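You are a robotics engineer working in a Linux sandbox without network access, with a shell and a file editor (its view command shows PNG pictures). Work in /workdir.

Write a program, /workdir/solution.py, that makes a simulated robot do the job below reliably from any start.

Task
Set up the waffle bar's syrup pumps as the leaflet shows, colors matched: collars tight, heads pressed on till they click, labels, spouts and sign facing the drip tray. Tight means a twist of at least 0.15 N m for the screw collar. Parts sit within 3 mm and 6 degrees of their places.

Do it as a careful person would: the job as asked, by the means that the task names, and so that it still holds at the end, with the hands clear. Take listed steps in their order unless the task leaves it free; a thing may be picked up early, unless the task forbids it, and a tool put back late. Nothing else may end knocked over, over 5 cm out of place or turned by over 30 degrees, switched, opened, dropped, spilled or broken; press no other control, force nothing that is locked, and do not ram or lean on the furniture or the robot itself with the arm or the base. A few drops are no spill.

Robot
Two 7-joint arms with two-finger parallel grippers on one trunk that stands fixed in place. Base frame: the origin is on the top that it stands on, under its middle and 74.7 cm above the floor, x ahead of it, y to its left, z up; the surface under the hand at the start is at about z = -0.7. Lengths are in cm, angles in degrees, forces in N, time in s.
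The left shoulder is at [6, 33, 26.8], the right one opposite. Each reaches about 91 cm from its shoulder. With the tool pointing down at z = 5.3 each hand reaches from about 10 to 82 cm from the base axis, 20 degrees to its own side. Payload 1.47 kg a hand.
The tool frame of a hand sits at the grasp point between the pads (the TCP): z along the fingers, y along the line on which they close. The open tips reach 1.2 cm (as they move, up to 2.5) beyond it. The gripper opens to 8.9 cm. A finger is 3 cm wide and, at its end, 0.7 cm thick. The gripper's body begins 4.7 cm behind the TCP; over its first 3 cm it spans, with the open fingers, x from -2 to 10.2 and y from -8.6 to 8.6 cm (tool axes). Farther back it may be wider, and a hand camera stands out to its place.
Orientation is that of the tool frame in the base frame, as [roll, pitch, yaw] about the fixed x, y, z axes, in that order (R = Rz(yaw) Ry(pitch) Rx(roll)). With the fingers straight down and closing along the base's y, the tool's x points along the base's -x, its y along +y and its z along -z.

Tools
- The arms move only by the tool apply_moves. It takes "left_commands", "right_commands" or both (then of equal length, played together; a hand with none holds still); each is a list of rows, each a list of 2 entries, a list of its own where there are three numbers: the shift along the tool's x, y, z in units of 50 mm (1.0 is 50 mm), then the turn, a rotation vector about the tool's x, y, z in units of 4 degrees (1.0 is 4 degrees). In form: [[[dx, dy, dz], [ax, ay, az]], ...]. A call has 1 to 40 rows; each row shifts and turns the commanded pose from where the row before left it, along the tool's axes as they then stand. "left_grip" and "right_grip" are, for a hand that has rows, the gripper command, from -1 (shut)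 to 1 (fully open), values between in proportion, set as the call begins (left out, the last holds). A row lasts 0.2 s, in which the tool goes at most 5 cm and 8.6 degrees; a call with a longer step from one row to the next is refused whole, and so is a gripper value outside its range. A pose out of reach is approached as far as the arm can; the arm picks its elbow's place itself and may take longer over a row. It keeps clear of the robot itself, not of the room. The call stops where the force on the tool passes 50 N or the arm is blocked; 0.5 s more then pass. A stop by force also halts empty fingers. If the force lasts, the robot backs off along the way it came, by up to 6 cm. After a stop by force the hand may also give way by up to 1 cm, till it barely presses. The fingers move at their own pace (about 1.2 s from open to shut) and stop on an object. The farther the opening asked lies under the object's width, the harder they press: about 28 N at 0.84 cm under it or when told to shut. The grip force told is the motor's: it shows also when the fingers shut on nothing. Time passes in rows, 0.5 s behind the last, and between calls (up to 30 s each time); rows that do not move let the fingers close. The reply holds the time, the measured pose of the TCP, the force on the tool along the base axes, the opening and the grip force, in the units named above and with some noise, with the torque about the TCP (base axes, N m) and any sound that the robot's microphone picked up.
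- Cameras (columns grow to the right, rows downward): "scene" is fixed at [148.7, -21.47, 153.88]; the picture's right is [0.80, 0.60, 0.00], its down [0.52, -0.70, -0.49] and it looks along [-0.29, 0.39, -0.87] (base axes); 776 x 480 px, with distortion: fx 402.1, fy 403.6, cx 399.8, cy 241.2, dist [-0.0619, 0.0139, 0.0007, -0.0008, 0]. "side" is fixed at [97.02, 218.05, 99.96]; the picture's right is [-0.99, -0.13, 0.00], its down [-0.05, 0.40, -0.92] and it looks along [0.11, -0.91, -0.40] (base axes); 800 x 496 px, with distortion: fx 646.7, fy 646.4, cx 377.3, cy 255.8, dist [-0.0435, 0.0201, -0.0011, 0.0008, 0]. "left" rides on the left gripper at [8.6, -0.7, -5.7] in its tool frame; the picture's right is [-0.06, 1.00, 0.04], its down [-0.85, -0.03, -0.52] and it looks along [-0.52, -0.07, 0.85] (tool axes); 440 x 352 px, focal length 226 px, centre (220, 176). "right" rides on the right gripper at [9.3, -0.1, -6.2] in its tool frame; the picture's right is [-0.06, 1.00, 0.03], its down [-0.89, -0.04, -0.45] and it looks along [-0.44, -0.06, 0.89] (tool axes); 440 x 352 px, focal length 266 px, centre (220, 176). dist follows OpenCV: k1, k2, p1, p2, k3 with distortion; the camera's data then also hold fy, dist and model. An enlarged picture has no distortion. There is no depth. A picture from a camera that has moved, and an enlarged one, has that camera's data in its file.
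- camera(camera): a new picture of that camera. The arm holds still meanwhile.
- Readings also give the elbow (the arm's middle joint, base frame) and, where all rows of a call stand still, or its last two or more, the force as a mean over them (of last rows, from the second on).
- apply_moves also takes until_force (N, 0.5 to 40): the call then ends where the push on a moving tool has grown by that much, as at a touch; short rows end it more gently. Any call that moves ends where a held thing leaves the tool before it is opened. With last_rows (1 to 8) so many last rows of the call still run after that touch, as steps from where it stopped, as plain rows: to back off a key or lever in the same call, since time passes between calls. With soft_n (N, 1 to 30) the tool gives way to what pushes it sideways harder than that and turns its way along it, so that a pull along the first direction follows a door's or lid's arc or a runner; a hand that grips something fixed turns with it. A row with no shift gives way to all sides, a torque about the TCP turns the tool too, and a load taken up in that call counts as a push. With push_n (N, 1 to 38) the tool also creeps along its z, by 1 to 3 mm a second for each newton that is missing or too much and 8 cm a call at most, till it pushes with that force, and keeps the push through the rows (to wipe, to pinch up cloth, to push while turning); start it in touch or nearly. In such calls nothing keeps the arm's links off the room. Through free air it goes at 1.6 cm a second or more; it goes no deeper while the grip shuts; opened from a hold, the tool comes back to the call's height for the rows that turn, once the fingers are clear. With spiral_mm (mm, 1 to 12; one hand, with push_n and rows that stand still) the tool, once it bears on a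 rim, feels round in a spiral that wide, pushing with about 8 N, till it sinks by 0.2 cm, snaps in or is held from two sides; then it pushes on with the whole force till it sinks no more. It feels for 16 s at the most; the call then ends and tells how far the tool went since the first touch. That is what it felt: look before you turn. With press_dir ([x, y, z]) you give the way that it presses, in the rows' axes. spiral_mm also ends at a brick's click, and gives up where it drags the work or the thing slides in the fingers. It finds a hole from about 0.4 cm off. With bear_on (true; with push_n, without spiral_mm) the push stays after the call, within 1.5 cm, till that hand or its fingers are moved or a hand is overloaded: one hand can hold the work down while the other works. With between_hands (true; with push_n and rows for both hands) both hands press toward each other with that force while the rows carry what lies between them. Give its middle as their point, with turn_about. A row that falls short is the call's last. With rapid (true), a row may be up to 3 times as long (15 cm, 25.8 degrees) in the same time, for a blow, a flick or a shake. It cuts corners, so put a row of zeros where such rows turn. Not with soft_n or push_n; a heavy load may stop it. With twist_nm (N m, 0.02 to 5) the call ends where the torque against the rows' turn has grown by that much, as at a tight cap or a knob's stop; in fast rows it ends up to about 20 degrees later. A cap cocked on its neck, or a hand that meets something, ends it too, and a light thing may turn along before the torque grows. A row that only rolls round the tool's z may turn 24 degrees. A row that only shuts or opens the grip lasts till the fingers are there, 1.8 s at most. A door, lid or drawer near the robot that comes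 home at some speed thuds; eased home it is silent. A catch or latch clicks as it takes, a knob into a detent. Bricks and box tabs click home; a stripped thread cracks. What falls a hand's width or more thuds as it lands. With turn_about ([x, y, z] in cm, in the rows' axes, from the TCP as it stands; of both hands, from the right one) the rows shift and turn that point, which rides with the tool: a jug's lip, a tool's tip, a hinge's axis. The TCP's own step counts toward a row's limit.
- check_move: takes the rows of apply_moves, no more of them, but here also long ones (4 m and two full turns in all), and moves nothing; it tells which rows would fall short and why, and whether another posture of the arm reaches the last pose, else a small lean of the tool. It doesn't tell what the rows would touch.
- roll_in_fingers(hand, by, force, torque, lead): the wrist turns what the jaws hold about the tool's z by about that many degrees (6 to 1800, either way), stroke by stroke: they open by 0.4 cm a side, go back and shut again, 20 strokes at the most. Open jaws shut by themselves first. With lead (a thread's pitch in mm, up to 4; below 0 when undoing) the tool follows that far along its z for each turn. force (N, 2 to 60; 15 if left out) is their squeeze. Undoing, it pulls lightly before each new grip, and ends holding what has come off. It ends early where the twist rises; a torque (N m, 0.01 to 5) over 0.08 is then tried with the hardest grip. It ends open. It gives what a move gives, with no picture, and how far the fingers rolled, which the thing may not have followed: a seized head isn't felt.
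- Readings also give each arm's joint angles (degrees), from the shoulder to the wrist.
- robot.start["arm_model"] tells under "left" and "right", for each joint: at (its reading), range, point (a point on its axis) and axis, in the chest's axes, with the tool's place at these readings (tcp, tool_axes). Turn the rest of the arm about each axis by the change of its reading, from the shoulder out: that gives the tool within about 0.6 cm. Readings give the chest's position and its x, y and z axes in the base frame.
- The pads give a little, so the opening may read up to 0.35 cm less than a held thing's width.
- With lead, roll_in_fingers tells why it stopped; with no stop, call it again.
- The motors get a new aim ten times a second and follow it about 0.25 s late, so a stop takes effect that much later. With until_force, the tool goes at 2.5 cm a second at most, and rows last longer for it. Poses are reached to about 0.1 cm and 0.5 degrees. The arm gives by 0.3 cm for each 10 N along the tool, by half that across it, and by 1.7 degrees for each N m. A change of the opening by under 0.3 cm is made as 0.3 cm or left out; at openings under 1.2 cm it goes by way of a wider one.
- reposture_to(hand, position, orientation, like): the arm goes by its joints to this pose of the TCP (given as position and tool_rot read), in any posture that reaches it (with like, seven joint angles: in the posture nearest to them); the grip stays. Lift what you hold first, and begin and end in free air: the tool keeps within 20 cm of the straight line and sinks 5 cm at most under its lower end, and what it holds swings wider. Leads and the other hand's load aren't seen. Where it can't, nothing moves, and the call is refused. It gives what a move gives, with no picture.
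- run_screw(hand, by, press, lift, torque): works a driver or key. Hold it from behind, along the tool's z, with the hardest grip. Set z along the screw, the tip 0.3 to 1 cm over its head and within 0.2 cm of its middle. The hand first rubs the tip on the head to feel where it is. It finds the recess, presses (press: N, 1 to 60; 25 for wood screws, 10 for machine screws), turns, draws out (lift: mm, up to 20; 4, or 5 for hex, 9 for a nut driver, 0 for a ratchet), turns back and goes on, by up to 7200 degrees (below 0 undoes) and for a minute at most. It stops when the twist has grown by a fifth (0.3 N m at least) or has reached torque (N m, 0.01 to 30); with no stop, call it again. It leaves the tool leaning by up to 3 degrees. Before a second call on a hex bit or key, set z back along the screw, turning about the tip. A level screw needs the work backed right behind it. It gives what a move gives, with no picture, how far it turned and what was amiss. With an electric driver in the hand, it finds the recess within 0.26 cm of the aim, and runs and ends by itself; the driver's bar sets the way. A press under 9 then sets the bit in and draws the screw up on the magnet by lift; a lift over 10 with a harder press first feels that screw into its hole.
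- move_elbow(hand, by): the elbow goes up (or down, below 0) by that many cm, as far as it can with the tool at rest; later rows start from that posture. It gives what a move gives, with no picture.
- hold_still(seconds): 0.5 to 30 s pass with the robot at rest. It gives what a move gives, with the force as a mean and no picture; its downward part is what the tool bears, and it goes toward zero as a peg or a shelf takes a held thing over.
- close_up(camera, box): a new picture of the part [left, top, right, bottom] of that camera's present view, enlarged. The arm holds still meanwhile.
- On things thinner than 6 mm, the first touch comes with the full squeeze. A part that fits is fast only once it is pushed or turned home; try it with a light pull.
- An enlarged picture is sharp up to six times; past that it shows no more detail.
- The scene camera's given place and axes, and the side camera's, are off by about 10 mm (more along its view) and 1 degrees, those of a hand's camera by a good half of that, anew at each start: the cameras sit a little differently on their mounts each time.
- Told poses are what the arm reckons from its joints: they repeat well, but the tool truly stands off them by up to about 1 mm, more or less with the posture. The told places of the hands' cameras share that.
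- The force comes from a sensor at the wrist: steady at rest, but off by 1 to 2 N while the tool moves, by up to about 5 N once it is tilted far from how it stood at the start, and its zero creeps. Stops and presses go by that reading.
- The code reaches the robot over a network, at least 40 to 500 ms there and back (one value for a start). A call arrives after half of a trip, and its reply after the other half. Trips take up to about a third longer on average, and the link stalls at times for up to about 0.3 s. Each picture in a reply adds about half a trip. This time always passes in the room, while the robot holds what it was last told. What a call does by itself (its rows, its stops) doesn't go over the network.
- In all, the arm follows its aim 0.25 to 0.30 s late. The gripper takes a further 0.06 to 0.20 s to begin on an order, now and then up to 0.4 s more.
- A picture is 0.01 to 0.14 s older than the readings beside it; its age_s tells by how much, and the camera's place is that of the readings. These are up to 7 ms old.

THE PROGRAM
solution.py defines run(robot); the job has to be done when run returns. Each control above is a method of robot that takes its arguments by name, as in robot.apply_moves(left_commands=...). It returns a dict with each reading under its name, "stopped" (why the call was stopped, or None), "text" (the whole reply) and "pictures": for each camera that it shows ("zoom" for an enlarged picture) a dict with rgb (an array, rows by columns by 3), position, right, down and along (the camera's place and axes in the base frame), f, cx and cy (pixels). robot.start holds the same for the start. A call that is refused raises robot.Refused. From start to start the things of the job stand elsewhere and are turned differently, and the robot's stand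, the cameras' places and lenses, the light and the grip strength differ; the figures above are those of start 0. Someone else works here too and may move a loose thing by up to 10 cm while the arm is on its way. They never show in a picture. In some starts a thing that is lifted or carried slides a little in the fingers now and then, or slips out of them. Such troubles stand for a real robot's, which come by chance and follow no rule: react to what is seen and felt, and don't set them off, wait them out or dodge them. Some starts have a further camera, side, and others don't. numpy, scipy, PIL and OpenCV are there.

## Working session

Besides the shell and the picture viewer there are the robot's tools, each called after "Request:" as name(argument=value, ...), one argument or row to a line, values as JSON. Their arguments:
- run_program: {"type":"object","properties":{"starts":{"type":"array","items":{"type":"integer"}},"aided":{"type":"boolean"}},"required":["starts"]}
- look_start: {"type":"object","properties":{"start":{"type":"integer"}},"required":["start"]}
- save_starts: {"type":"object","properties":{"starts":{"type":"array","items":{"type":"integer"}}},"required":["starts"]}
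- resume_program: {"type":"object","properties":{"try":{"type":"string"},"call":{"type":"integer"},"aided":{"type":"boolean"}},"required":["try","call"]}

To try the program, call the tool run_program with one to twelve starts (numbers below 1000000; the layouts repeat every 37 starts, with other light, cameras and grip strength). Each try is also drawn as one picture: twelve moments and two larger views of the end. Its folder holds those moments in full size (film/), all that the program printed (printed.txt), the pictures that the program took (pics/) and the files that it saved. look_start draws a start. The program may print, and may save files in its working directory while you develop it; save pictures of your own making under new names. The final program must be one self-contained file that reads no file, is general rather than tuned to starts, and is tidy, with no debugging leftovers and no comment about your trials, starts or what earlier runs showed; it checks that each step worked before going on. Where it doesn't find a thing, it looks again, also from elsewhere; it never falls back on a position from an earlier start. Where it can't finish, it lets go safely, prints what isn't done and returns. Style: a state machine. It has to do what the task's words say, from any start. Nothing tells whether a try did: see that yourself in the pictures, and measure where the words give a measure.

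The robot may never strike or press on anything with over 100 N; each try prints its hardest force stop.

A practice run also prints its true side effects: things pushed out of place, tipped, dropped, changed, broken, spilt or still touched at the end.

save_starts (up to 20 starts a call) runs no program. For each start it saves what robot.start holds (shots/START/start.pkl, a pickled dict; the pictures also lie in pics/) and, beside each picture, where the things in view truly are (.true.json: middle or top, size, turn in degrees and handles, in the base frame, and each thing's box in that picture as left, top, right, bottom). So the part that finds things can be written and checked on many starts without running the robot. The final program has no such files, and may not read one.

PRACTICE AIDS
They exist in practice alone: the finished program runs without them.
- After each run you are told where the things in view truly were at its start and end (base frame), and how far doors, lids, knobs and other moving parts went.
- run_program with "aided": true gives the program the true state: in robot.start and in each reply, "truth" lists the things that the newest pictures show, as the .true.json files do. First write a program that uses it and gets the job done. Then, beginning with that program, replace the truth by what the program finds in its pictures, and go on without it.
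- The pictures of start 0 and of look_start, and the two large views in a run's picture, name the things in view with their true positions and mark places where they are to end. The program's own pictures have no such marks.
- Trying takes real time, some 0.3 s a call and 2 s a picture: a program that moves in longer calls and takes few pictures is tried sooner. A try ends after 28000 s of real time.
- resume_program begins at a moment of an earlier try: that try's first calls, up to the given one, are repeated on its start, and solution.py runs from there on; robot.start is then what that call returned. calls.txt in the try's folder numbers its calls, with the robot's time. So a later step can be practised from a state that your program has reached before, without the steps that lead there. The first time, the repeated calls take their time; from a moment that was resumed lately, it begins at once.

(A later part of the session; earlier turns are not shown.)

View /workdir/tmp/m.png

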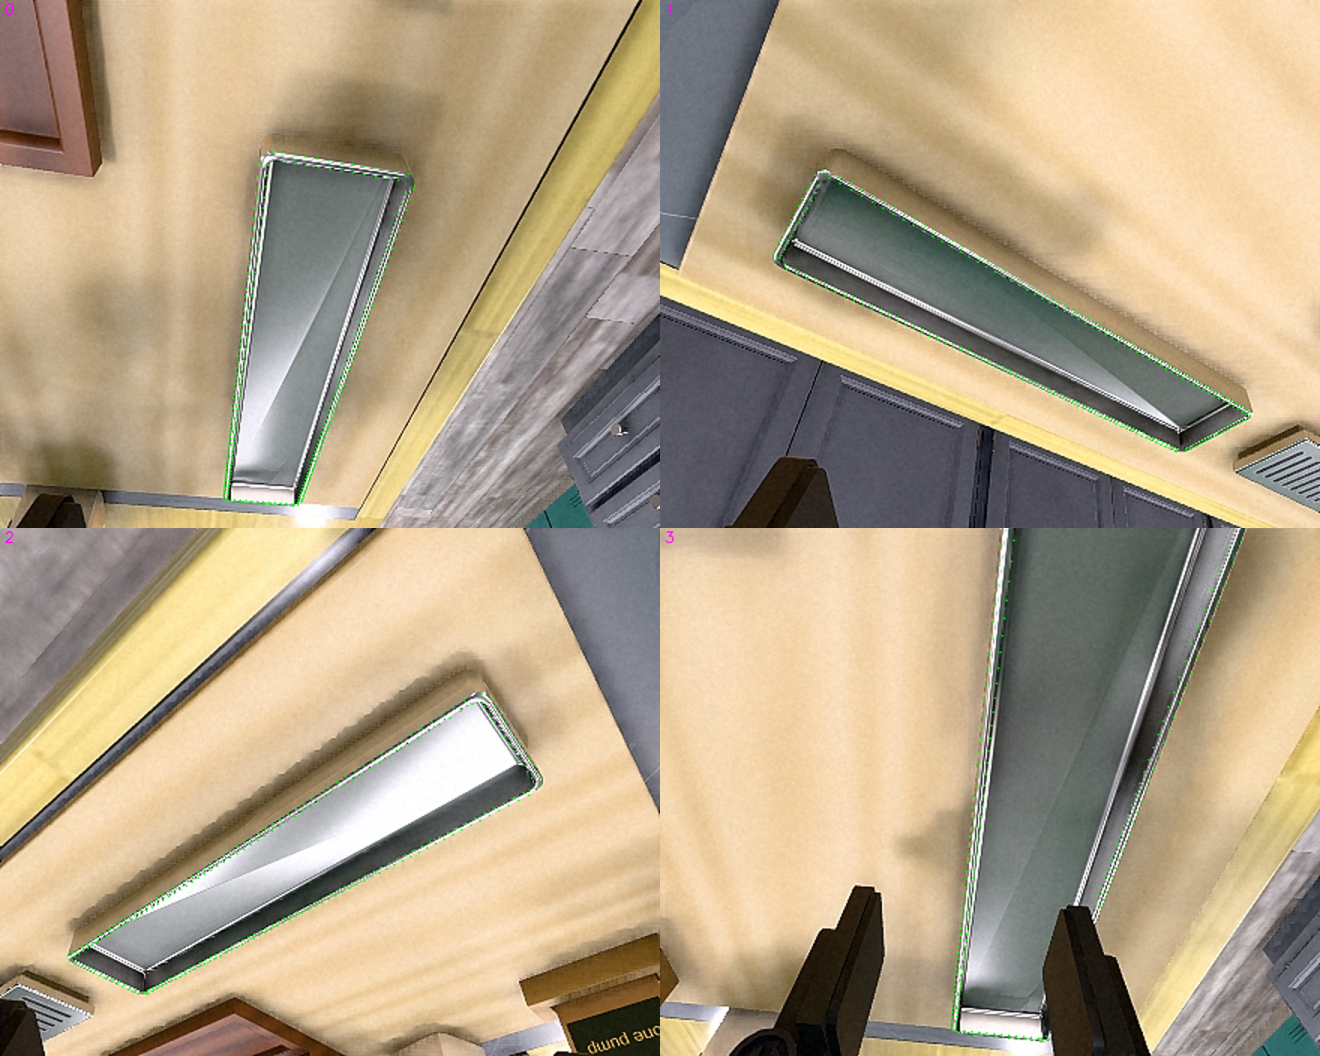

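```bash
cd /workdir && wc -l src/*.py dev/*.py && cat mk.sh
```

```text
    86 src/p1_base.py
   151 src/p2_shapes.py
    55 src/p3_arm.py
   183 src/p4_sight.py
   145 src/p5_find.py
   172 src/p6_move.py
   162 src/p7_plan.py
   595 src/p8_job.py
    94 dev/aid.py
    51 dev/ba0.py
    75 dev/core.py
    13 dev/data.py
    31 dev/e1.py
    37 dev/e2.py
    49 dev/e3.py
    23 dev/e4.py
    38 dev/e5.py
    22 dev/e6.py
    16 dev/e7.py
    17 dev/e8.py
    30 dev/exp.py
   105 dev/fake.py
    26 dev/full.py
    68 dev/lib0.py
    11 dev/mont.py
    20 dev/ortho.py
    10 dev/show.py
    14 dev/t_aff.py
    18 dev/t_cal.py
    12 dev/t_close.py
    25 dev/t_col.py
    21 dev/t_col2.py
    37 dev/t_find.py
    26 dev/t_fing.py
     9 dev/t_fix.py
    22 dev/t_lab.py
     5 dev/t_leaf.py
    17 dev/t_parts.py
    23 dev/t_tray.py
    45 dev/t_tune.py
    12 dev/t_x.py
    75 dev/tmp_survey.py
     8 dev/truth.py
     8 dev/v.py
   145 dev/wrap.py
  2807 total
#!/bin/bash
# mk.sh final | dev ['("run",call[,"state"])'] [extra.py]
cd /workdir
if [ "$1" = final ]; then cat src/p*.py > solution.py
else (cat src/p*.py; echo; echo "RESUME = ${2:-None}"; cat dev/wrap.py $3) > solution.py; fi
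python -m py_compile solution.py && wc -l solution.py
```

```bash
cd /workdir && cat src/p1_base.py src/p2_shapes.py src/p3_arm.py
```

```text
"""Set up the waffle bar's syrup pumps.

Lengths are in cm, angles in degrees, forces in N; a pose is a 4 x 4 matrix in the base frame.
"""
import contextlib
import functools
import itertools

import cv2
import numpy as np
from scipy.spatial import ConvexHull, cKDTree
from scipy.spatial.transform import Rotation

X, Y, Z = np.eye(3)


class Trouble(Exception):
    """A step did not work out."""


class NoWay(Trouble):
    """An arm can't get to a pose."""


# ------------------------------------------------------------------ poses

def unit(v):
    return v / np.maximum(np.linalg.norm(v, axis=-1, keepdims=True), 1e-9)


def shift(x=0.0, y=0.0, z=0.0):
    T = np.eye(4)
    T[:3, 3] = x, y, z
    return T


def turn(vector):
    """The pose turned by a rotation vector in degrees."""
    T = np.eye(4)
    T[:3, :3] = cv2.Rodrigues(np.radians(np.asarray(vector, float)))[0]
    return T


def frame(origin, x, z):
    """The pose with this origin and z axis whose x axis lies nearest to x."""
    T = shift(*origin)
    z = unit(np.asarray(z, float))
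    y = unit(np.cross(z, x))
    T[:3, :3] = np.column_stack([np.cross(y, z), y, z])
    return T


def placed(T, origin):
    """T's orientation at another origin."""
    T = T.copy()
    T[:3, 3] = origin
    return T


def inverse(T):
    return placed(placed(T, 0).T, -T[:3, 3] @ T[:3, :3])


def carry(T, points):
    return points @ T[:3, :3].T + T[:3, 3]


def turn_between(A, B):
    """The rotation vector from A to B in A's axes."""
    return Rotation.from_matrix(A[:3, :3].T @ B[:3, :3]).as_rotvec(degrees=True)


def gap(A, B):
    """Distance and angle between two poses."""
    return np.linalg.norm(A[:3, 3] - B[:3, 3]), np.linalg.norm(turn_between(A, B))


def angle(a, b):
    return np.degrees(np.arccos(np.clip(np.sum(unit(a) * unit(b), axis=-1), -1, 1)))


def blend(A, B, share):
    return placed(A @ turn(turn_between(A, B) * share), A[:3, 3] + (B[:3, 3] - A[:3, 3]) * share)


DOWN = frame((0, 0, 0), -X, -Z)


# ------------------------------------------------------------------ shapes

def box(x, y, z):
    return np.array(list(itertools.product(x, y, z)), float)


def lathe(*rings, sides=24):
    """The corners of a round body; each ring is a radius and a height."""
    a = np.arange(sides) * 2 * np.pi / sides
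    return np.vstack([np.column_stack([r * np.cos(a), r * np.sin(a), np.full(sides, z)]) for r, z in rings])


def loop(x, y, z, rounding=0.0):
    """A level rectangle with these half sides and its corners rounded."""
    a = np.radians([0, 30, 60, 90] if rounding else [0])
    quarter = np.column_stack([x - rounding + rounding * np.cos(a), y - rounding + rounding * np.sin(a)])
    flat = np.vstack([quarter, quarter[::-1] * [-1, 1], -quarter, quarter[::-1] * [1, -1]])
    return np.column_stack([flat, np.full(len(flat), z)])


def rod(start, end, radius):
    start, end = np.array(start, float), np.array(end, float)
    return carry(frame(start, X, end - start), lathe((radius, 0), (radius, np.linalg.norm(end - start)), sides=12))


def dots(starts, ends, grain):
    """Evenly spread points on line segments, and the segment of each."""
    reached = np.concatenate([[0], np.cumsum(np.linalg.norm(ends - starts, axis=1))])
    at = np.interp(np.arange(grain / 2, reached[-1], grain), reached, np.arange(len(reached)))
    which = at.astype(int)
    return starts[which] + (at - which)[:, None] * (ends - starts)[which], which


class Shape:
    """A union of convex solids, each given as (paint, corners), and closed lines drawn on them."""

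    def __init__(self, solids, lines=(), grain=0.25):
        planes, edges, skin, paints = [], [], [], []
        for paint, corners in solids:
            hull = ConvexHull(corners)
            planes.append(np.unique(hull.equations.round(6), axis=0))
            normals = hull.equations[:, :3]
            for i, k in itertools.product(range(len(normals)), range(3)):
                j = hull.neighbors[i, k]
                if i < j and paint != "vague" and normals[i] @ normals[j] < 0.9999:
                    edges.append([*corners[np.delete(hull.simplices[i], k)], normals[i], normals[j]])
            skin.append(self.cover(corners[hull.simplices], 1.3 * grain))
            paints += [paint] * len(skin[-1])
        for line in lines:
            edges += [[a, b, Z, -Z] for a, b in zip(line, np.roll(line, 1, axis=0))]
        edges = np.array(edges)
        self.planes = np.vstack(planes)
        self.firsts = np.cumsum([0] + [len(p) for p in planes[:-1]])
        self.solids = [corners for _, corners in solids]
        self.corners = np.vstack(self.solids)
        self.middle = (self.corners.min(0) + self.corners.max(0)) / 2
        self.radius = np.linalg.norm(self.corners - self.middle, axis=1).max()
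        self.points, which = dots(edges[:, 0], edges[:, 1], grain)
        self.tangents, self.faces = unit(edges[which, 1] - edges[which, 0]), edges[which, 2:]
        self.sharp = angle(self.faces[:, 0], self.faces[:, 1]) > 35
        outer = self.distance(np.vstack(skin)) > -0.01
        self.skin, self.paints = np.vstack(skin)[outer], np.array(paints)[outer]

    @staticmethod
    def cover(triangles, grain):
        """Points about a grain apart on these triangles."""
        area = np.linalg.norm(np.cross(triangles[:, 1] - triangles[:, 0], triangles[:, 2] - triangles[:, 0]), axis=1)
        chance = np.random.default_rng(0)
        which = chance.choice(len(area), int(4 * area.sum() / grain ** 2) + 20, p=area / area.sum())
        points = np.einsum("nk,nkd->nd", chance.dirichlet([0.6] * 3, len(which)), triangles[which])
        points = np.vstack([triangles.reshape(-1, 3), points])
        return points[np.unique(np.floor(points / grain), axis=0, return_index=True)[1]]

    def distance(self, points):
        """How far outside these points are, at least."""
        heights = self.planes[:, :3] @ points.T + self.planes[:, 3:]
        return np.maximum.reduceat(heights, self.firsts).min(0)

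    def stray(self, A, B):
        """How far its corners get apart between two poses."""
        return np.linalg.norm(carry(A, self.corners) - carry(B, self.corners), axis=1).max()

    def hides(self, points, eye, margin):
        """Which points the shape, grown by the margin, hides from the eye."""
        near = self.planes[:, :3] @ points.T + self.planes[:, 3:] - margin
        far = (self.planes[:, :3] @ eye + self.planes[:, 3] - margin)[:, None]
        crossing = near / (near - far + 1e-12)
        enter = np.maximum.reduceat(np.where(near > 0, np.where(far > 0, 2, crossing), 0), self.firsts)
        leave = np.minimum.reduceat(np.where((near < 0) & (far > 0), crossing, 1), self.firsts)
        return (enter < leave).any(0)


def reach_of_tips(width):
    """How far the fingertips stand beyond the TCP at this opening."""
    return np.sqrt(5.2 ** 2 - (width / 2 - 1) ** 2) - 2.8


@functools.lru_cache(maxsize=None)
def gripper(width, whole):
    """The fingers at this opening, in the tool frame; if whole, with the body and its camera."""
    tip, y = reach_of_tips(width), width / 2 + 0.06
    out, back = (np.interp(width, [0, 2, 4, 8.9], v) for v in ([5.1, 6.05, 6.85, 8.5], [-3.9, -4.3, -4.9, -6.9]))
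    solids = [("black", np.vstack([box((-1.5, 1.5), (y, y + 0.7), (tip - 3.9, tip - 0.15)),
                                   box((-1.35, 1.35), (y, y + 0.7), [tip])])),
              ("black", box((-0.8, 0.8), (y + 0.6, y + 1.27), (tip - 3.9, tip - 0.85))),
              ("vague", box((-1.4, 1.4), (y + 0.1, y + 1.6), (tip - 5.2, tip - 3.9))),
              ("vague", np.vstack([box((-0.7, 0.7), (y + 0.3, y + 1.7), [tip - 4.3]),
                                   box((-0.7, 0.7), [out], (back, back - 1)), box((-0.7, 0.7), (1, 5), [-9])]))]
    solids += [(paint, corners * [1, -1, 1]) for paint, corners in solids]
    if whole:
        solids += [("vague", np.vstack([box((-2.6, 2.6), (-5, 5), [-4.7]), box((-3.9, 3.9), (-5, 5), (-14, -20))])),
                   ("vague", box((6.9, 11.3), (-2.3, 2.3), (-10.3, -5.9))),
                   ("vague", np.vstack([box((7, 9), (-1, 1), [-8]), box((2, 4.5), (-1, 1), [-13])])),
                   ("vague", box((-5.8, -3), (-2.5, 2.5), (-12, -8.2)))]
    return Shape(solids, grain=1.0 if whole else 0.3)


def hand(width, whole=True):
    return gripper(round(max(float(width), 0.0), 1), whole)


COLOURS = ("red", "orange", "blue")
POCKETS, SLOT, RECESS, STAND = (-8.5, 0.0, 8.5), (16.75, 0.0), (0.0, -7.92), (-31.5, 0.55, 0.4)
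TUBES = [(x, 0.45, 0) for x in (24.5, 31.0, 37.5)]

CADDY = Shape([("brown", box((-13, 20.5), (-4, 4), (0, 3.8))), ("brown", box((-13, 13), (-11.7, -3.9), (0, 1.38)))],
              [loop(2.82, 2.82, 3.8) + [x, 0, 0] for x in POCKETS]
              + [loop(2.9, 0.5, 3.8) + [*SLOT, 0], loop(12.15, 2.83, 1.38) + [*RECESS, 0]], grain=0.6)
BOARD = Shape([("wood", box((-38, 44), (-28, 6), (-0.8, 0)))], grain=1.0)
HOLDERS = Shape([("wood", lathe((1.65, 0), (1.65, 6.55)) + tube) for tube in TUBES]
                + [("wood", box((-35.4, -27.6), (-0.9, 2.0), (0, 1.65)))], grain=0.3)
PEDESTAL = Shape([("vague", lathe((7, -27), (7, 2), sides=12))], [loop(1, 1, 0)], grain=1.5)
LEAFLET = Shape([("white", np.vstack([box((-21, 21), (-9.65, 9.65), (0, 0.57)), box((-21, 21), (5.3, 6.3), [26.5])]))], grain=1.0)

TRAY = Shape([("vague", np.vstack([loop(12, 2.7, z, 0.4) for z in (0, 1.55)]))],
             [loop(12, 2.69, 1.56, 0.4), loop(11.73, 2.42, 1.56, 0.2)], grain=0.4)
GRATE = Shape([("vague", box((-12, 12), (-2.7, 2.7), (0.6, 1.34))), ("vague", box((-11.6, 11.6), (-2.3, 2.3), (0, 0.6)))],
              [loop(11.98, 2.66, 1.35)] + [loop(0.2, 1.7, 1.35, 0.19) + [x, 0, 0] for x in np.linspace(-11.05, 11.05, 23)], grain=0.4)
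SIGN = Shape([("wood", box((-2.8, 2.8), (-0.4, 0.4), (0, 10)))], grain=0.3)
CROCK = Shape([("cream", np.vstack([loop(2.68, 2.68, z, 0.6) for z in (0, 6.6)])),
               ("colour", np.vstack([loop(2.68, 2.68, 6.6, 0.6), loop(2.68, 2.68, 6.75, 0.6), loop(1.98, 1.98, 7.42, 0.6)])),
               ("cream", lathe((1.4, 7.42), (1.4, 9)))], [lathe((0.84, 9))], grain=0.3)
BARREL = Shape([("white", lathe((0.3, 0), (0.3, 2.75), sides=12)), ("white", lathe((0.3, 2.75), (0.8, 3.6), (0.8, 6.6))),
                ("white", lathe((1.35, 6.6), (1.35, 6.88))), ("white", lathe((0.7, 6.88), (0.7, 8.75))),
                ("steel", lathe((0.36, 8.75), (0.36, 10.2), sides=12))], grain=0.2)
COLLAR = Shape([("black", lathe((1.87, 0), (1.87, 1.56)))], [lathe((0.74, 1.56)), lathe((1.45, 0))], grain=0.2)
HEAD = Shape([("colour", lathe((0.9, 0), (0.9, 1.45))), ("colour", lathe((1.37, 1.45), (1.37, 2.45))),
              ("colour", rod((0, -1.2, 1.96), (0, -4.65, 1.96), 0.33)), ("colour", rod((0, -4.5, 1.96), (0, -5.1, 1.22), 0.32))],
             grain=0.2)


# ------------------------------------------------------------------ arms

SPINE, LINK_RADIUS = [1, 3, 5, 6], 6.0


class Chain:
    """An arm's kinematics, for many postures at once."""

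    def __init__(self, model, chest, chest_axes):
        axes = np.array(chest_axes)
        self.zero = np.array(model["at"])
        self.limits = np.array(model["range"])
        self.points = np.array(chest) + np.array(model["point"]) @ axes
        self.axes = unit(np.array(model["axis"]) @ axes)
        tool = np.array(model["tool_axes"]) @ axes
        self.tool = frame(np.array(chest) + np.array(model["tcp"]) @ axes, tool[0], tool[2])

    def forward(self, joints):
        """Tool poses, and a point on each joint's axis with its direction."""
        R, p = np.tile(np.eye(3), (len(joints), 1, 1)), np.zeros((len(joints), 3))
        points, axes = [], []
        for k in range(7):
            points.append(R @ self.points[k] + p)
            axes.append(R @ self.axes[k])
            R = R @ Rotation.from_rotvec(np.outer(joints[:, k] - self.zero[k], self.axes[k]), degrees=True).as_matrix()
            p = points[-1] - R @ self.points[k]
        T = np.tile(np.eye(4), (len(joints), 1, 1))
        T[:, :3, :3], T[:, :3, 3] = R, p
        return T @ self.tool, np.stack(points, 1), np.stack(axes, 1)

    def solve(self, goals):
        """Elbow-up postures for these tool poses, which of them get there, and points along their links."""
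        goals = np.array(goals)
        out = goals[:, :3, 3] - 24.7 * goals[:, :3, 2] - self.points[0]
        rest = np.tile([0.0, 5, 0, 100, 0, 80, 0], (len(goals), 1))
        rest[:, 0] = np.degrees(np.arctan2(out[:, 1], out[:, 0])) * self.axes[0, 2]
        joints = rest.copy()
        T, _, axes = self.forward(joints)
        seen = np.einsum("nji,nj->ni", T[:, :3, :3], goals[:, :3, 0])
        joints[:, 6] = np.degrees(np.arctan2(seen[:, 1], seen[:, 0])) * np.sum(axes[:, 6] * T[:, :3, 2], 1)
        for step in range(30):
            T, points, axes = self.forward(joints)
            twist = Rotation.from_matrix(goals[:, :3, :3] @ T[:, :3, :3].transpose(0, 2, 1)).as_rotvec()
            miss = np.hstack([goals[:, :3, 3] - T[:, :3, 3], 25 * twist])
            J = np.concatenate([np.cross(axes, T[:, None, :3, 3] - points), 25 * axes], 2)
            pull = np.radians(rest - joints) * np.array([0.2, 0, 0.2, 0, 0.1, 0, 0]) * (step < 20)
            wanted = miss - np.einsum("nkd,nk->nd", J, pull)
            move = pull + (J @ np.linalg.solve(J.transpose(0, 2, 1) @ J + 4 * np.eye(6), wanted[..., None]))[..., 0]
            joints += np.degrees(move / np.maximum(1, np.abs(move).max(1, keepdims=True) / 0.35))
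            joints[:, :6] = np.clip(joints[:, :6], self.limits[:6, 0] + 6, self.limits[:6, 1] - 6)
            joints[:, 3] = np.maximum(joints[:, 3], 36)
        joints[:, 6] = (joints[:, 6] + 180) % 360 - 180
        return joints, np.linalg.norm(miss, axis=1) < 0.15, points[:, SPINE]
```

```bash
cd /workdir && cat src/p4_sight.py src/p5_find.py
```

```text
# ------------------------------------------------------------------ pictures

class Thing:
    """Something on the table: its shape, where it is, and whether that is in doubt."""

    def __init__(self, name, shape, pose, colour=None, doubtful=False):
        self.name, self.shape, self.pose, self.colour, self.doubtful = name, shape, pose, colour, doubtful

    @property
    def middle(self):
        return carry(self.pose, self.shape.middle)


class Lens:
    """How a hand camera truly sits against its told place, and its colour cast."""

    def __init__(self):
        self.reset()

    def reset(self):
        self.offset, self.cast = np.eye(4), np.zeros(3, np.float32)


def ramp(value, none, full):
    return np.clip((value - none) / (full - none), 0, 1)


def paint_match(paint, logs):
    """How well colours, as logarithms, go with a paint."""
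    warm, yellow, light = logs[..., 0] - logs[..., 1], logs[..., 1] - logs[..., 2], logs.mean(-1) - 5.24
    blue = ramp(yellow, -0.1, -0.28) * ramp(warm, 0.3, 0.1)
    red = ramp(warm - yellow, 0.15, 0.4) * ramp(warm, 0.1, 0.3)
    grey = ramp(yellow, 0.24, 0.13) * ramp(warm, 0.18, 0.1) * (1 - blue)
    return {"red": red, "blue": blue, "steel": grey,
            "orange": ramp(warm, 0.2, 0.4) * ramp(yellow, 0.2, 0.4) * (1 - red),
            "white": grey * ramp(light, -0.3, 0.0), "paper": grey * ramp(light, -0.5, -0.25),
            "black": grey * ramp(light, -0.25, -0.55),
            "oak": ramp(warm, 0.14, 0.24) * ramp(yellow, 0.25, 0.35),
            "brown": ramp(warm, 0.1, 0.2) * ramp(light, -0.1, -0.3) * ramp(yellow, 0.5, 0.35) * (1 - red)}[paint]


def sample(image, pixels):
    """An image's values at these places, given as rows of pixels."""
    flat = np.clip(pixels.reshape(-1, 2) - 0.5, -5, 5000).astype(np.float32)
    padded = np.resize(flat, (len(flat) // 1000 + 1, 1000, 2))
    values = cv2.remap(image, padded, None, cv2.INTER_LINEAR)
    return values.reshape(-1, *image.shape[2:])[:len(flat)].reshape(*pixels.shape[:-1], *image.shape[2:])


def in_sight(points, eye, things, margin):
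    """Which points none of the things, grown by the margin, hides from the eye."""
    seen, rays = np.ones(len(points), bool), points - eye
    for thing in things:
        to_thing = thing.middle - eye
        share = np.clip(rays @ to_thing / np.sum(rays * rays, -1), 0, 1)
        close = seen & (np.linalg.norm(rays * share[:, None] - to_thing, axis=1) < thing.shape.radius + 1)
        if close.any():
            back = inverse(thing.pose)
            seen[close] = ~thing.shape.hides(carry(back, points[close]), carry(back, eye), margin)
    return seen


class View:
    """A hand camera's picture and where it was taken from."""

    def __init__(self, picture, lens, mount, width):
        self.rgb, self.lens = np.ascontiguousarray(picture["rgb"]), lens
        self.told = frame(picture["position"], picture["right"], picture["along"])
        self.focus, self.centre = picture["f"], np.array([picture["cx"], picture["cy"]])
        self.fingers = Thing("fingers", hand(width, whole=False), self.told @ inverse(mount))
        self.logs = np.log(cv2.GaussianBlur(self.rgb.astype(np.float32), (0, 0), 0.9) + 25)
        tones = self.logs @ np.float32([[0.25, 1, 0], [0.25, -1, 0.8], [0.25, 0, -0.8]])
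        self.slopes = [cv2.Sobel(tones, cv2.CV_32F, *order, scale=1 / 8) for order in ((1, 0), (0, 1))]

    @property
    def pose(self):
        return self.told @ self.lens.offset

    def project(self, points):
        """Pixels and depths of these points."""
        seen = carry(inverse(self.pose), points)
        return self.centre + self.focus * seen[..., :2] / np.maximum(seen[..., 2:], 0.1), seen[..., 2]

    def frames(self, points, border=3):
        pixels, depth = self.project(points)
        return (depth > 1) & (pixels > border).all(-1) & (pixels < np.array(self.rgb.shape[1::-1]) - border).all(-1)

    def shows(self, points, things, margin=0.15):
        """Which points are in the picture and not behind the fingers or one of the things."""
        seen = self.frames(points)
        seen[seen] = in_sight(points[seen], self.pose[:3, 3], [self.fingers, *things], margin)
        return seen

    def colours(self, points):
        return sample(self.logs, self.project(points)[0]) - self.lens.cast

    def contrast(self, paint, size, things):
        """A picture of how much a paint stands out within so many cm, beside one of what the things leave free."""
        free = np.ones(self.logs.shape[:2], np.float32)
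        for thing in [self.fingers, *things]:
            for corners in thing.shape.solids:
                pixels, depth = self.project(carry(thing.pose, corners))
                if (depth > 1).sum() > 2:
                    cv2.fillConvexPoly(free, cv2.convexHull(pixels[depth > 1].astype(np.int32)), 0)
        free = cv2.erode(free, np.ones((5, 5)))
        match = paint_match(paint, self.logs - self.lens.cast) * free
        window = (int(size * self.focus / self.pose[2, 3]),) * 2
        around = cv2.blur(match, window) / (cv2.blur(free, window) + 0.01)
        return np.dstack([(match - around) * free, free])

    def outline(self, shape, pose, things):
        """Which of a shape's edge points this view should show."""
        eye = carry(inverse(pose), self.pose[:3, 3])
        facing = np.einsum("nkd,nd->nk", shape.faces, eye - shape.points) > 0
        which = np.flatnonzero(np.where(shape.sharp, facing.any(1), facing[:, 0] != facing[:, 1]))
        points = carry(pose, shape.points[which])
        which = which[self.frames(points) if shape is self.fingers.shape else self.shows(points, things)]
        return which[~shape.hides(shape.points[which], eye, -0.01)]

    def edges(self, points, tangents, reach):
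        """Looks across the projected edges for edges in the picture, as far as the reach in cm.

        Gives for each point the directions in which a shift moves it across by a cm, as seen at its depth,
        and the places and strengths of the edges found.
        """
        pixels, depth = self.project(points)
        along = unit(self.project(points + 0.01 * tangents)[0] - pixels)
        across, scale = along[:, ::-1] * [1, -1], depth / self.focus
        count = int(np.clip(reach / scale.min(), 3, 40))
        steps = np.arange(-count - 1, count + 2)
        right, down = (sample(slope, pixels[:, None] + steps[:, None] * across[:, None]) for slope in self.slopes)
        steep, askew = (np.linalg.norm(right * way[:, :1, None] + down * way[:, 1:, None], axis=2) for way in (across, along))
        before, here, after = steep[:, :-2], steep[:, 1:-1], steep[:, 2:]
        peak = (here > before) & (here >= after)
        places = steps[1:-1] + peak * 0.5 * (before - after) / np.minimum(before - 2 * here + after, -1e-9)
        clear = np.maximum(here - 2 * askew[:, 1:-1], 0) ** 2
        ways = np.column_stack([across, -np.sum(across * (pixels - self.centre), 1) / self.focus]) @ self.pose[:3, :3].T
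        return ways, places * scale[:, None], peak * clear / (clear + 0.02 ** 2), scale


def nudge(step):
    return shift(*step[:3]) @ turn(np.degrees(step[3:]))


def fit(shape, pose, views, things=(), reach=0.8, slack=(1, 1, 1, 15, 15, 15), axes=np.eye(4), lenses=()):
    """Moves a shape until its edges lie on edges of the views; gives its pose and the share of edges that do.

    The slack is how far it may be off along and about the axes. The lenses given are adjusted with it.
    """
    doubt = np.concatenate([slack[:3], np.radians(slack[3:])] + [[1, 1, 1, 0.03, 0.03, 0.03]] * len(lenses))
    total, share = np.zeros(len(doubt)), 0.0
    for blur in np.geomspace(reach / 2, 0.03, 4):
        pivot = placed(axes, carry(pose, shape.middle))
        found = []
        for view in views:
            for seen, at in [(shape, pose)] + [(view.fingers.shape, view.fingers.pose)] * bool(lenses):
                which = view.outline(seen, at, things)
                if len(which) > 5:
                    points = carry(at, seen.points[which])
                    ways, *edges = view.edges(points, seen.tangents[which] @ at[:3, :3].T, 2.5 * blur)
                    moved, looked = (np.hstack([ways @ about[:3, :3], np.cross(points - about[:3, 3], ways) @ about[:3, :3]])
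                                     for about in (pivot, view.pose))
                    found.append((np.hstack([moved * (seen is shape)] + [-looked * (lens is view.lens) for lens in lenses]), *edges))
        if not found:
            return pose, 0.0
        step = np.zeros(len(doubt))
        for sharpen in np.geomspace(1, 0.5, 6):
            normal, pull, hits = np.diag(doubt ** -2), -total * doubt ** -2, []
            for J, places, strengths, scale in found:
                spread = np.maximum(blur * sharpen, 0.9 * scale)
                votes = strengths * np.exp(-0.5 * ((places - (J @ step)[:, None]) / spread[:, None]) ** 2)
                weights = 0.2 / (votes.sum(1) + 0.15) / (spread ** 2 + 0.05 ** 2)
                normal = normal + J.T @ (J * (weights * votes.sum(1))[:, None])
                pull = pull + J.T @ (weights * np.sum(votes * places, 1))
                hits.append(votes.max(1))
            step = np.linalg.solve(normal, pull)
        total += step
        pose, share = pivot @ nudge(step[:6]) @ inverse(pivot) @ pose, np.concatenate(hits).mean()
        for k, lens in enumerate(lenses, 1):
            lens.offset = lens.offset @ nudge(step[6 * k:6 * k + 6])
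    return pose, share


# ------------------------------------------------------------------ finding things

class Kind:
    """A sort of thing: its shape, the paint that tells it, between which heights it wears that, and how it may lie."""

    def __init__(self, shape, paint, heights, rests=((0, 0, 0),), wobble=4):
        self.shape, self.paint, self.wobble = shape, paint, wobble
        spots = shape.skin[(shape.skin[:, 2] > heights[0]) & (shape.skin[:, 2] < heights[1])]
        self.spots = np.random.default_rng(0).permutation(spots)[:70]
        self.rests = Rotation.from_rotvec(np.array(rests, float), degrees=True)


KINDS = {"caddy": Kind(CADDY, "brown", (1, 4), wobble=0),
         "leaflet": Kind(LEAFLET, "paper", (1, 20), wobble=0),
         "tray": Kind(TRAY, "steel", (1, 2), wobble=0.3),
         "grate": Kind(GRATE, "steel", (1, 2), wobble=0.3),
         "sign": Kind(SIGN, "oak", (0, 11), [(0, 0, 0), (90, 0, 0)]),
         "crock": Kind(CROCK, None, (6.55, 7.4), [(0, 0, 0), (0, 0, 0), (90, 0, 0)]),
         "barrel": Kind(BARREL, "white", (0, 8.8), [(80, 0, 0), (80, 0, 0), (0, 0, 0)], 10),
         "collar": Kind(COLLAR, "black", (0, 2), [(0, 0, 0), (0, 0, 0), (180, 0, 0), (90, 0, 0)], 8),
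         "head": Kind(HEAD, None, (0.8, 3), [(0, 0, 0), (15, 0, 0), (0, 180, 0), (0, 90, 0)], 8)}


class Glow:
    """How well a paint stands out in space, over some views, apart from known things that wear it too."""

    def __init__(self, views, paint, size, alike):
        self.maps = [(view, view.contrast(paint, size, alike)) for view in views]

    def __call__(self, groups):
        sums = sum(sample(image, view.project(groups)[0]) for view, image in self.maps).mean(-2)
        return np.maximum(sums[..., 0], 0) / (sums[..., 1] + 1.0)

    def where_seen(self, points, things):
        sums = sum(sample(image, view.project(points[view.shows(points, things, 0.0)])[0]).sum(0) for view, image in self.maps)
        return max(sums[0], 0) / (sums[1] + 0.5 * len(points))


def outside(things, points, margin=0.0):
    """Which points lie outside all of the things."""
    clear = np.ones(len(points), bool)
    for thing in things:
        close = clear & (np.linalg.norm(points - thing.middle, axis=1) < thing.shape.radius + margin)
        if close.any():
            clear[close] = thing.shape.distance(carry(inverse(thing.pose), points[close])) > margin
    return clear


def candidates(kind, glow, things, low, high):
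    """Poses within a box, whose floor is the table, at which a kind of thing covers patches of a paint."""
    chance = np.random.default_rng(len(glow.maps))
    grain = max(0.6, kind.shape.radius / 10)
    grid = np.stack(np.meshgrid(*map(np.arange, low, high, (grain, grain, 1.5 * grain))), -1).reshape(-1, 3)
    heat = glow(grid[:, None]) ** 4
    warm = np.argsort(-heat)[:8000]
    grid, heat = grid[warm], heat[warm] * outside(things, grid[warm], 0.5) + 1e-12
    hull = kind.shape.corners[ConvexHull(kind.shape.corners).vertices]

    def score(turns, places):
        over = (turns[:, 2] @ hull.T).min(1) + places[:, 2] - low[2]
        spots = np.einsum("nij,kj->nki", turns, kind.spots) + places[:, None]
        return glow(spots) * ramp(over, -2.5, -0.5) * ramp(over, 8, 1.5)

    count = 3000
    turns = (Rotation.from_euler("z", chance.uniform(0, 360, (count, 1)), degrees=True)
             * kind.rests[chance.integers(len(kind.rests), size=count)]).as_matrix()
    places = grid[chance.choice(len(grid), count, p=heat / heat.sum())]
    places = places - np.einsum("nij,nj->ni", turns, chance.choice(kind.spots, count))
    middles = places + turns @ kind.shape.middle
    seeds = []
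    for i in np.argsort(-score(turns, places))[:1000]:
        near = [k for k in seeds if np.linalg.norm(middles[k] - middles[i]) < 1.5 + kind.shape.radius / 2]
        if len(seeds) < 36 and len(near) < 6 and all(np.trace(turns[k].T @ turns[i]) < 2 for k in near):
            seeds.append(i)
    turns, places, tries = turns[seeds], places[seeds], 30
    centre = kind.spots.mean(0)
    for size in np.geomspace(1, 0.15, 7):
        steps = chance.normal(0, size, (len(seeds), tries, 6)) * (np.arange(tries) > 0)[:, None]
        twist = steps[..., 3:].reshape(-1, 3) * [kind.wobble, kind.wobble, 18]
        tried = Rotation.from_rotvec(twist, degrees=True).as_matrix() @ np.repeat(turns, tries, 0)
        moved = np.repeat(places + turns @ centre, tries, 0) + 1.2 * grain * steps[..., :3].reshape(-1, 3) - tried @ centre
        scores = score(tried, moved).reshape(-1, tries)
        best = scores.argmax(1) + tries * np.arange(len(seeds))
        turns, places, scores = tried[best], moved[best], scores.max(1)
    return [frame(places[i], turns[i, :, 0], turns[i, :, 2]) for i in np.argsort(-scores) if scores[i] > 0.4 * scores.max()]


def over_floor(board, points):
    """How far points are from the board or, beside it, the table."""
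    local = carry(inverse(board), points)
    return np.minimum(BOARD.distance(local), local[:, 2] + 0.8)


def search(name, colour, views, things, board, area=None, guesses=()):
    """The likely poses of a thing, from guesses or in an area of the table, with their scores, the best first."""
    kind = KINDS[name]
    alike = [thing for thing in things if thing.name in ("leaflet", "links", "hand")
             or thing.name in KINDS and (KINDS[thing.name].paint, thing.colour) == (kind.paint, colour)]
    glow = Glow(views, colour or kind.paint, 4 + 1.2 * kind.shape.radius, alike)
    poses, found = list(guesses), []
    if area is not None:
        level = board[2, 3] - 0.8
        for pose in candidates(kind, glow, things, (*area[0], level), (*area[1], level + 11)):
            lift = over_floor(board, carry(pose, kind.shape.corners)).min()
            poses.append(shift(z=-lift * (abs(lift) < 1.2)) @ pose)
    tilt = 2 * kind.wobble + 0.01
    for pose in poses:
        pose, share = fit(kind.shape, pose, views, things, max(0.8, kind.shape.radius / 7), (1, 1, 0.3, tilt, tilt, 15))
        skin = carry(pose, kind.shape.skin)
        lift = over_floor(board, skin).min()
        afloat = ramp(abs(lift), 0.2, 0.6) * (lift < 0 or outside(things, skin, 0.3).all())
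        found.append((share * np.sqrt(glow.where_seen(carry(pose, kind.spots), things)) * (1 - 0.25 * afloat), pose))
    return sorted(found, key=lambda each: -each[0])


def distinct(found):
    """Those of some scored poses that are not close to a better one."""
    return [(score, pose) for k, (score, pose) in enumerate(found) if all(gap(pose, better)[0] > 3 for _, better in found[:k])]


def wears(paint, pose, patch, views, things):
    """How much of a patch that faces a thing's -y has this paint; None where no view shows it."""
    points, values = carry(pose, patch), []
    for view in views:
        if angle(-pose[:3, 1], view.pose[:3, 3] - points.mean(0)) < 72:
            values += list(paint_match(paint, view.colours(points[view.shows(points, things)])))
    return np.mean(values) if len(values) > len(patch) / 3 else None


MARKS = {"crock": (box(np.linspace(-1.9, 1.9, 6), [-2.7], np.linspace(3.1, 6.0, 6)), (0, 90, 180, 270)),
         "sign": (box(np.linspace(-2.2, 2.2, 7), [-0.42], np.linspace(6.0, 9.4, 7)), (0, 180))}


def marked_way(part, views, things):
    """A part's pose with its label or face where the views show it; None if they leave that open."""
    patch, spins = MARKS[part.name]
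    poses = [part.pose @ turn(spin * Z) for spin in spins]
    if part.name == "sign":
        poses += [pose @ shift(z=10) @ turn(180 * Y) for pose in poses]
    shares = [wears(part.colour or "black", pose, patch, views, things) for pose in poses]
    scores = np.array([0.17 if share is None else share for share in shares])
    second, first = np.argsort(scores)[-2:]
    return poses[first] if scores[first] > scores[second] + 0.1 else None
```

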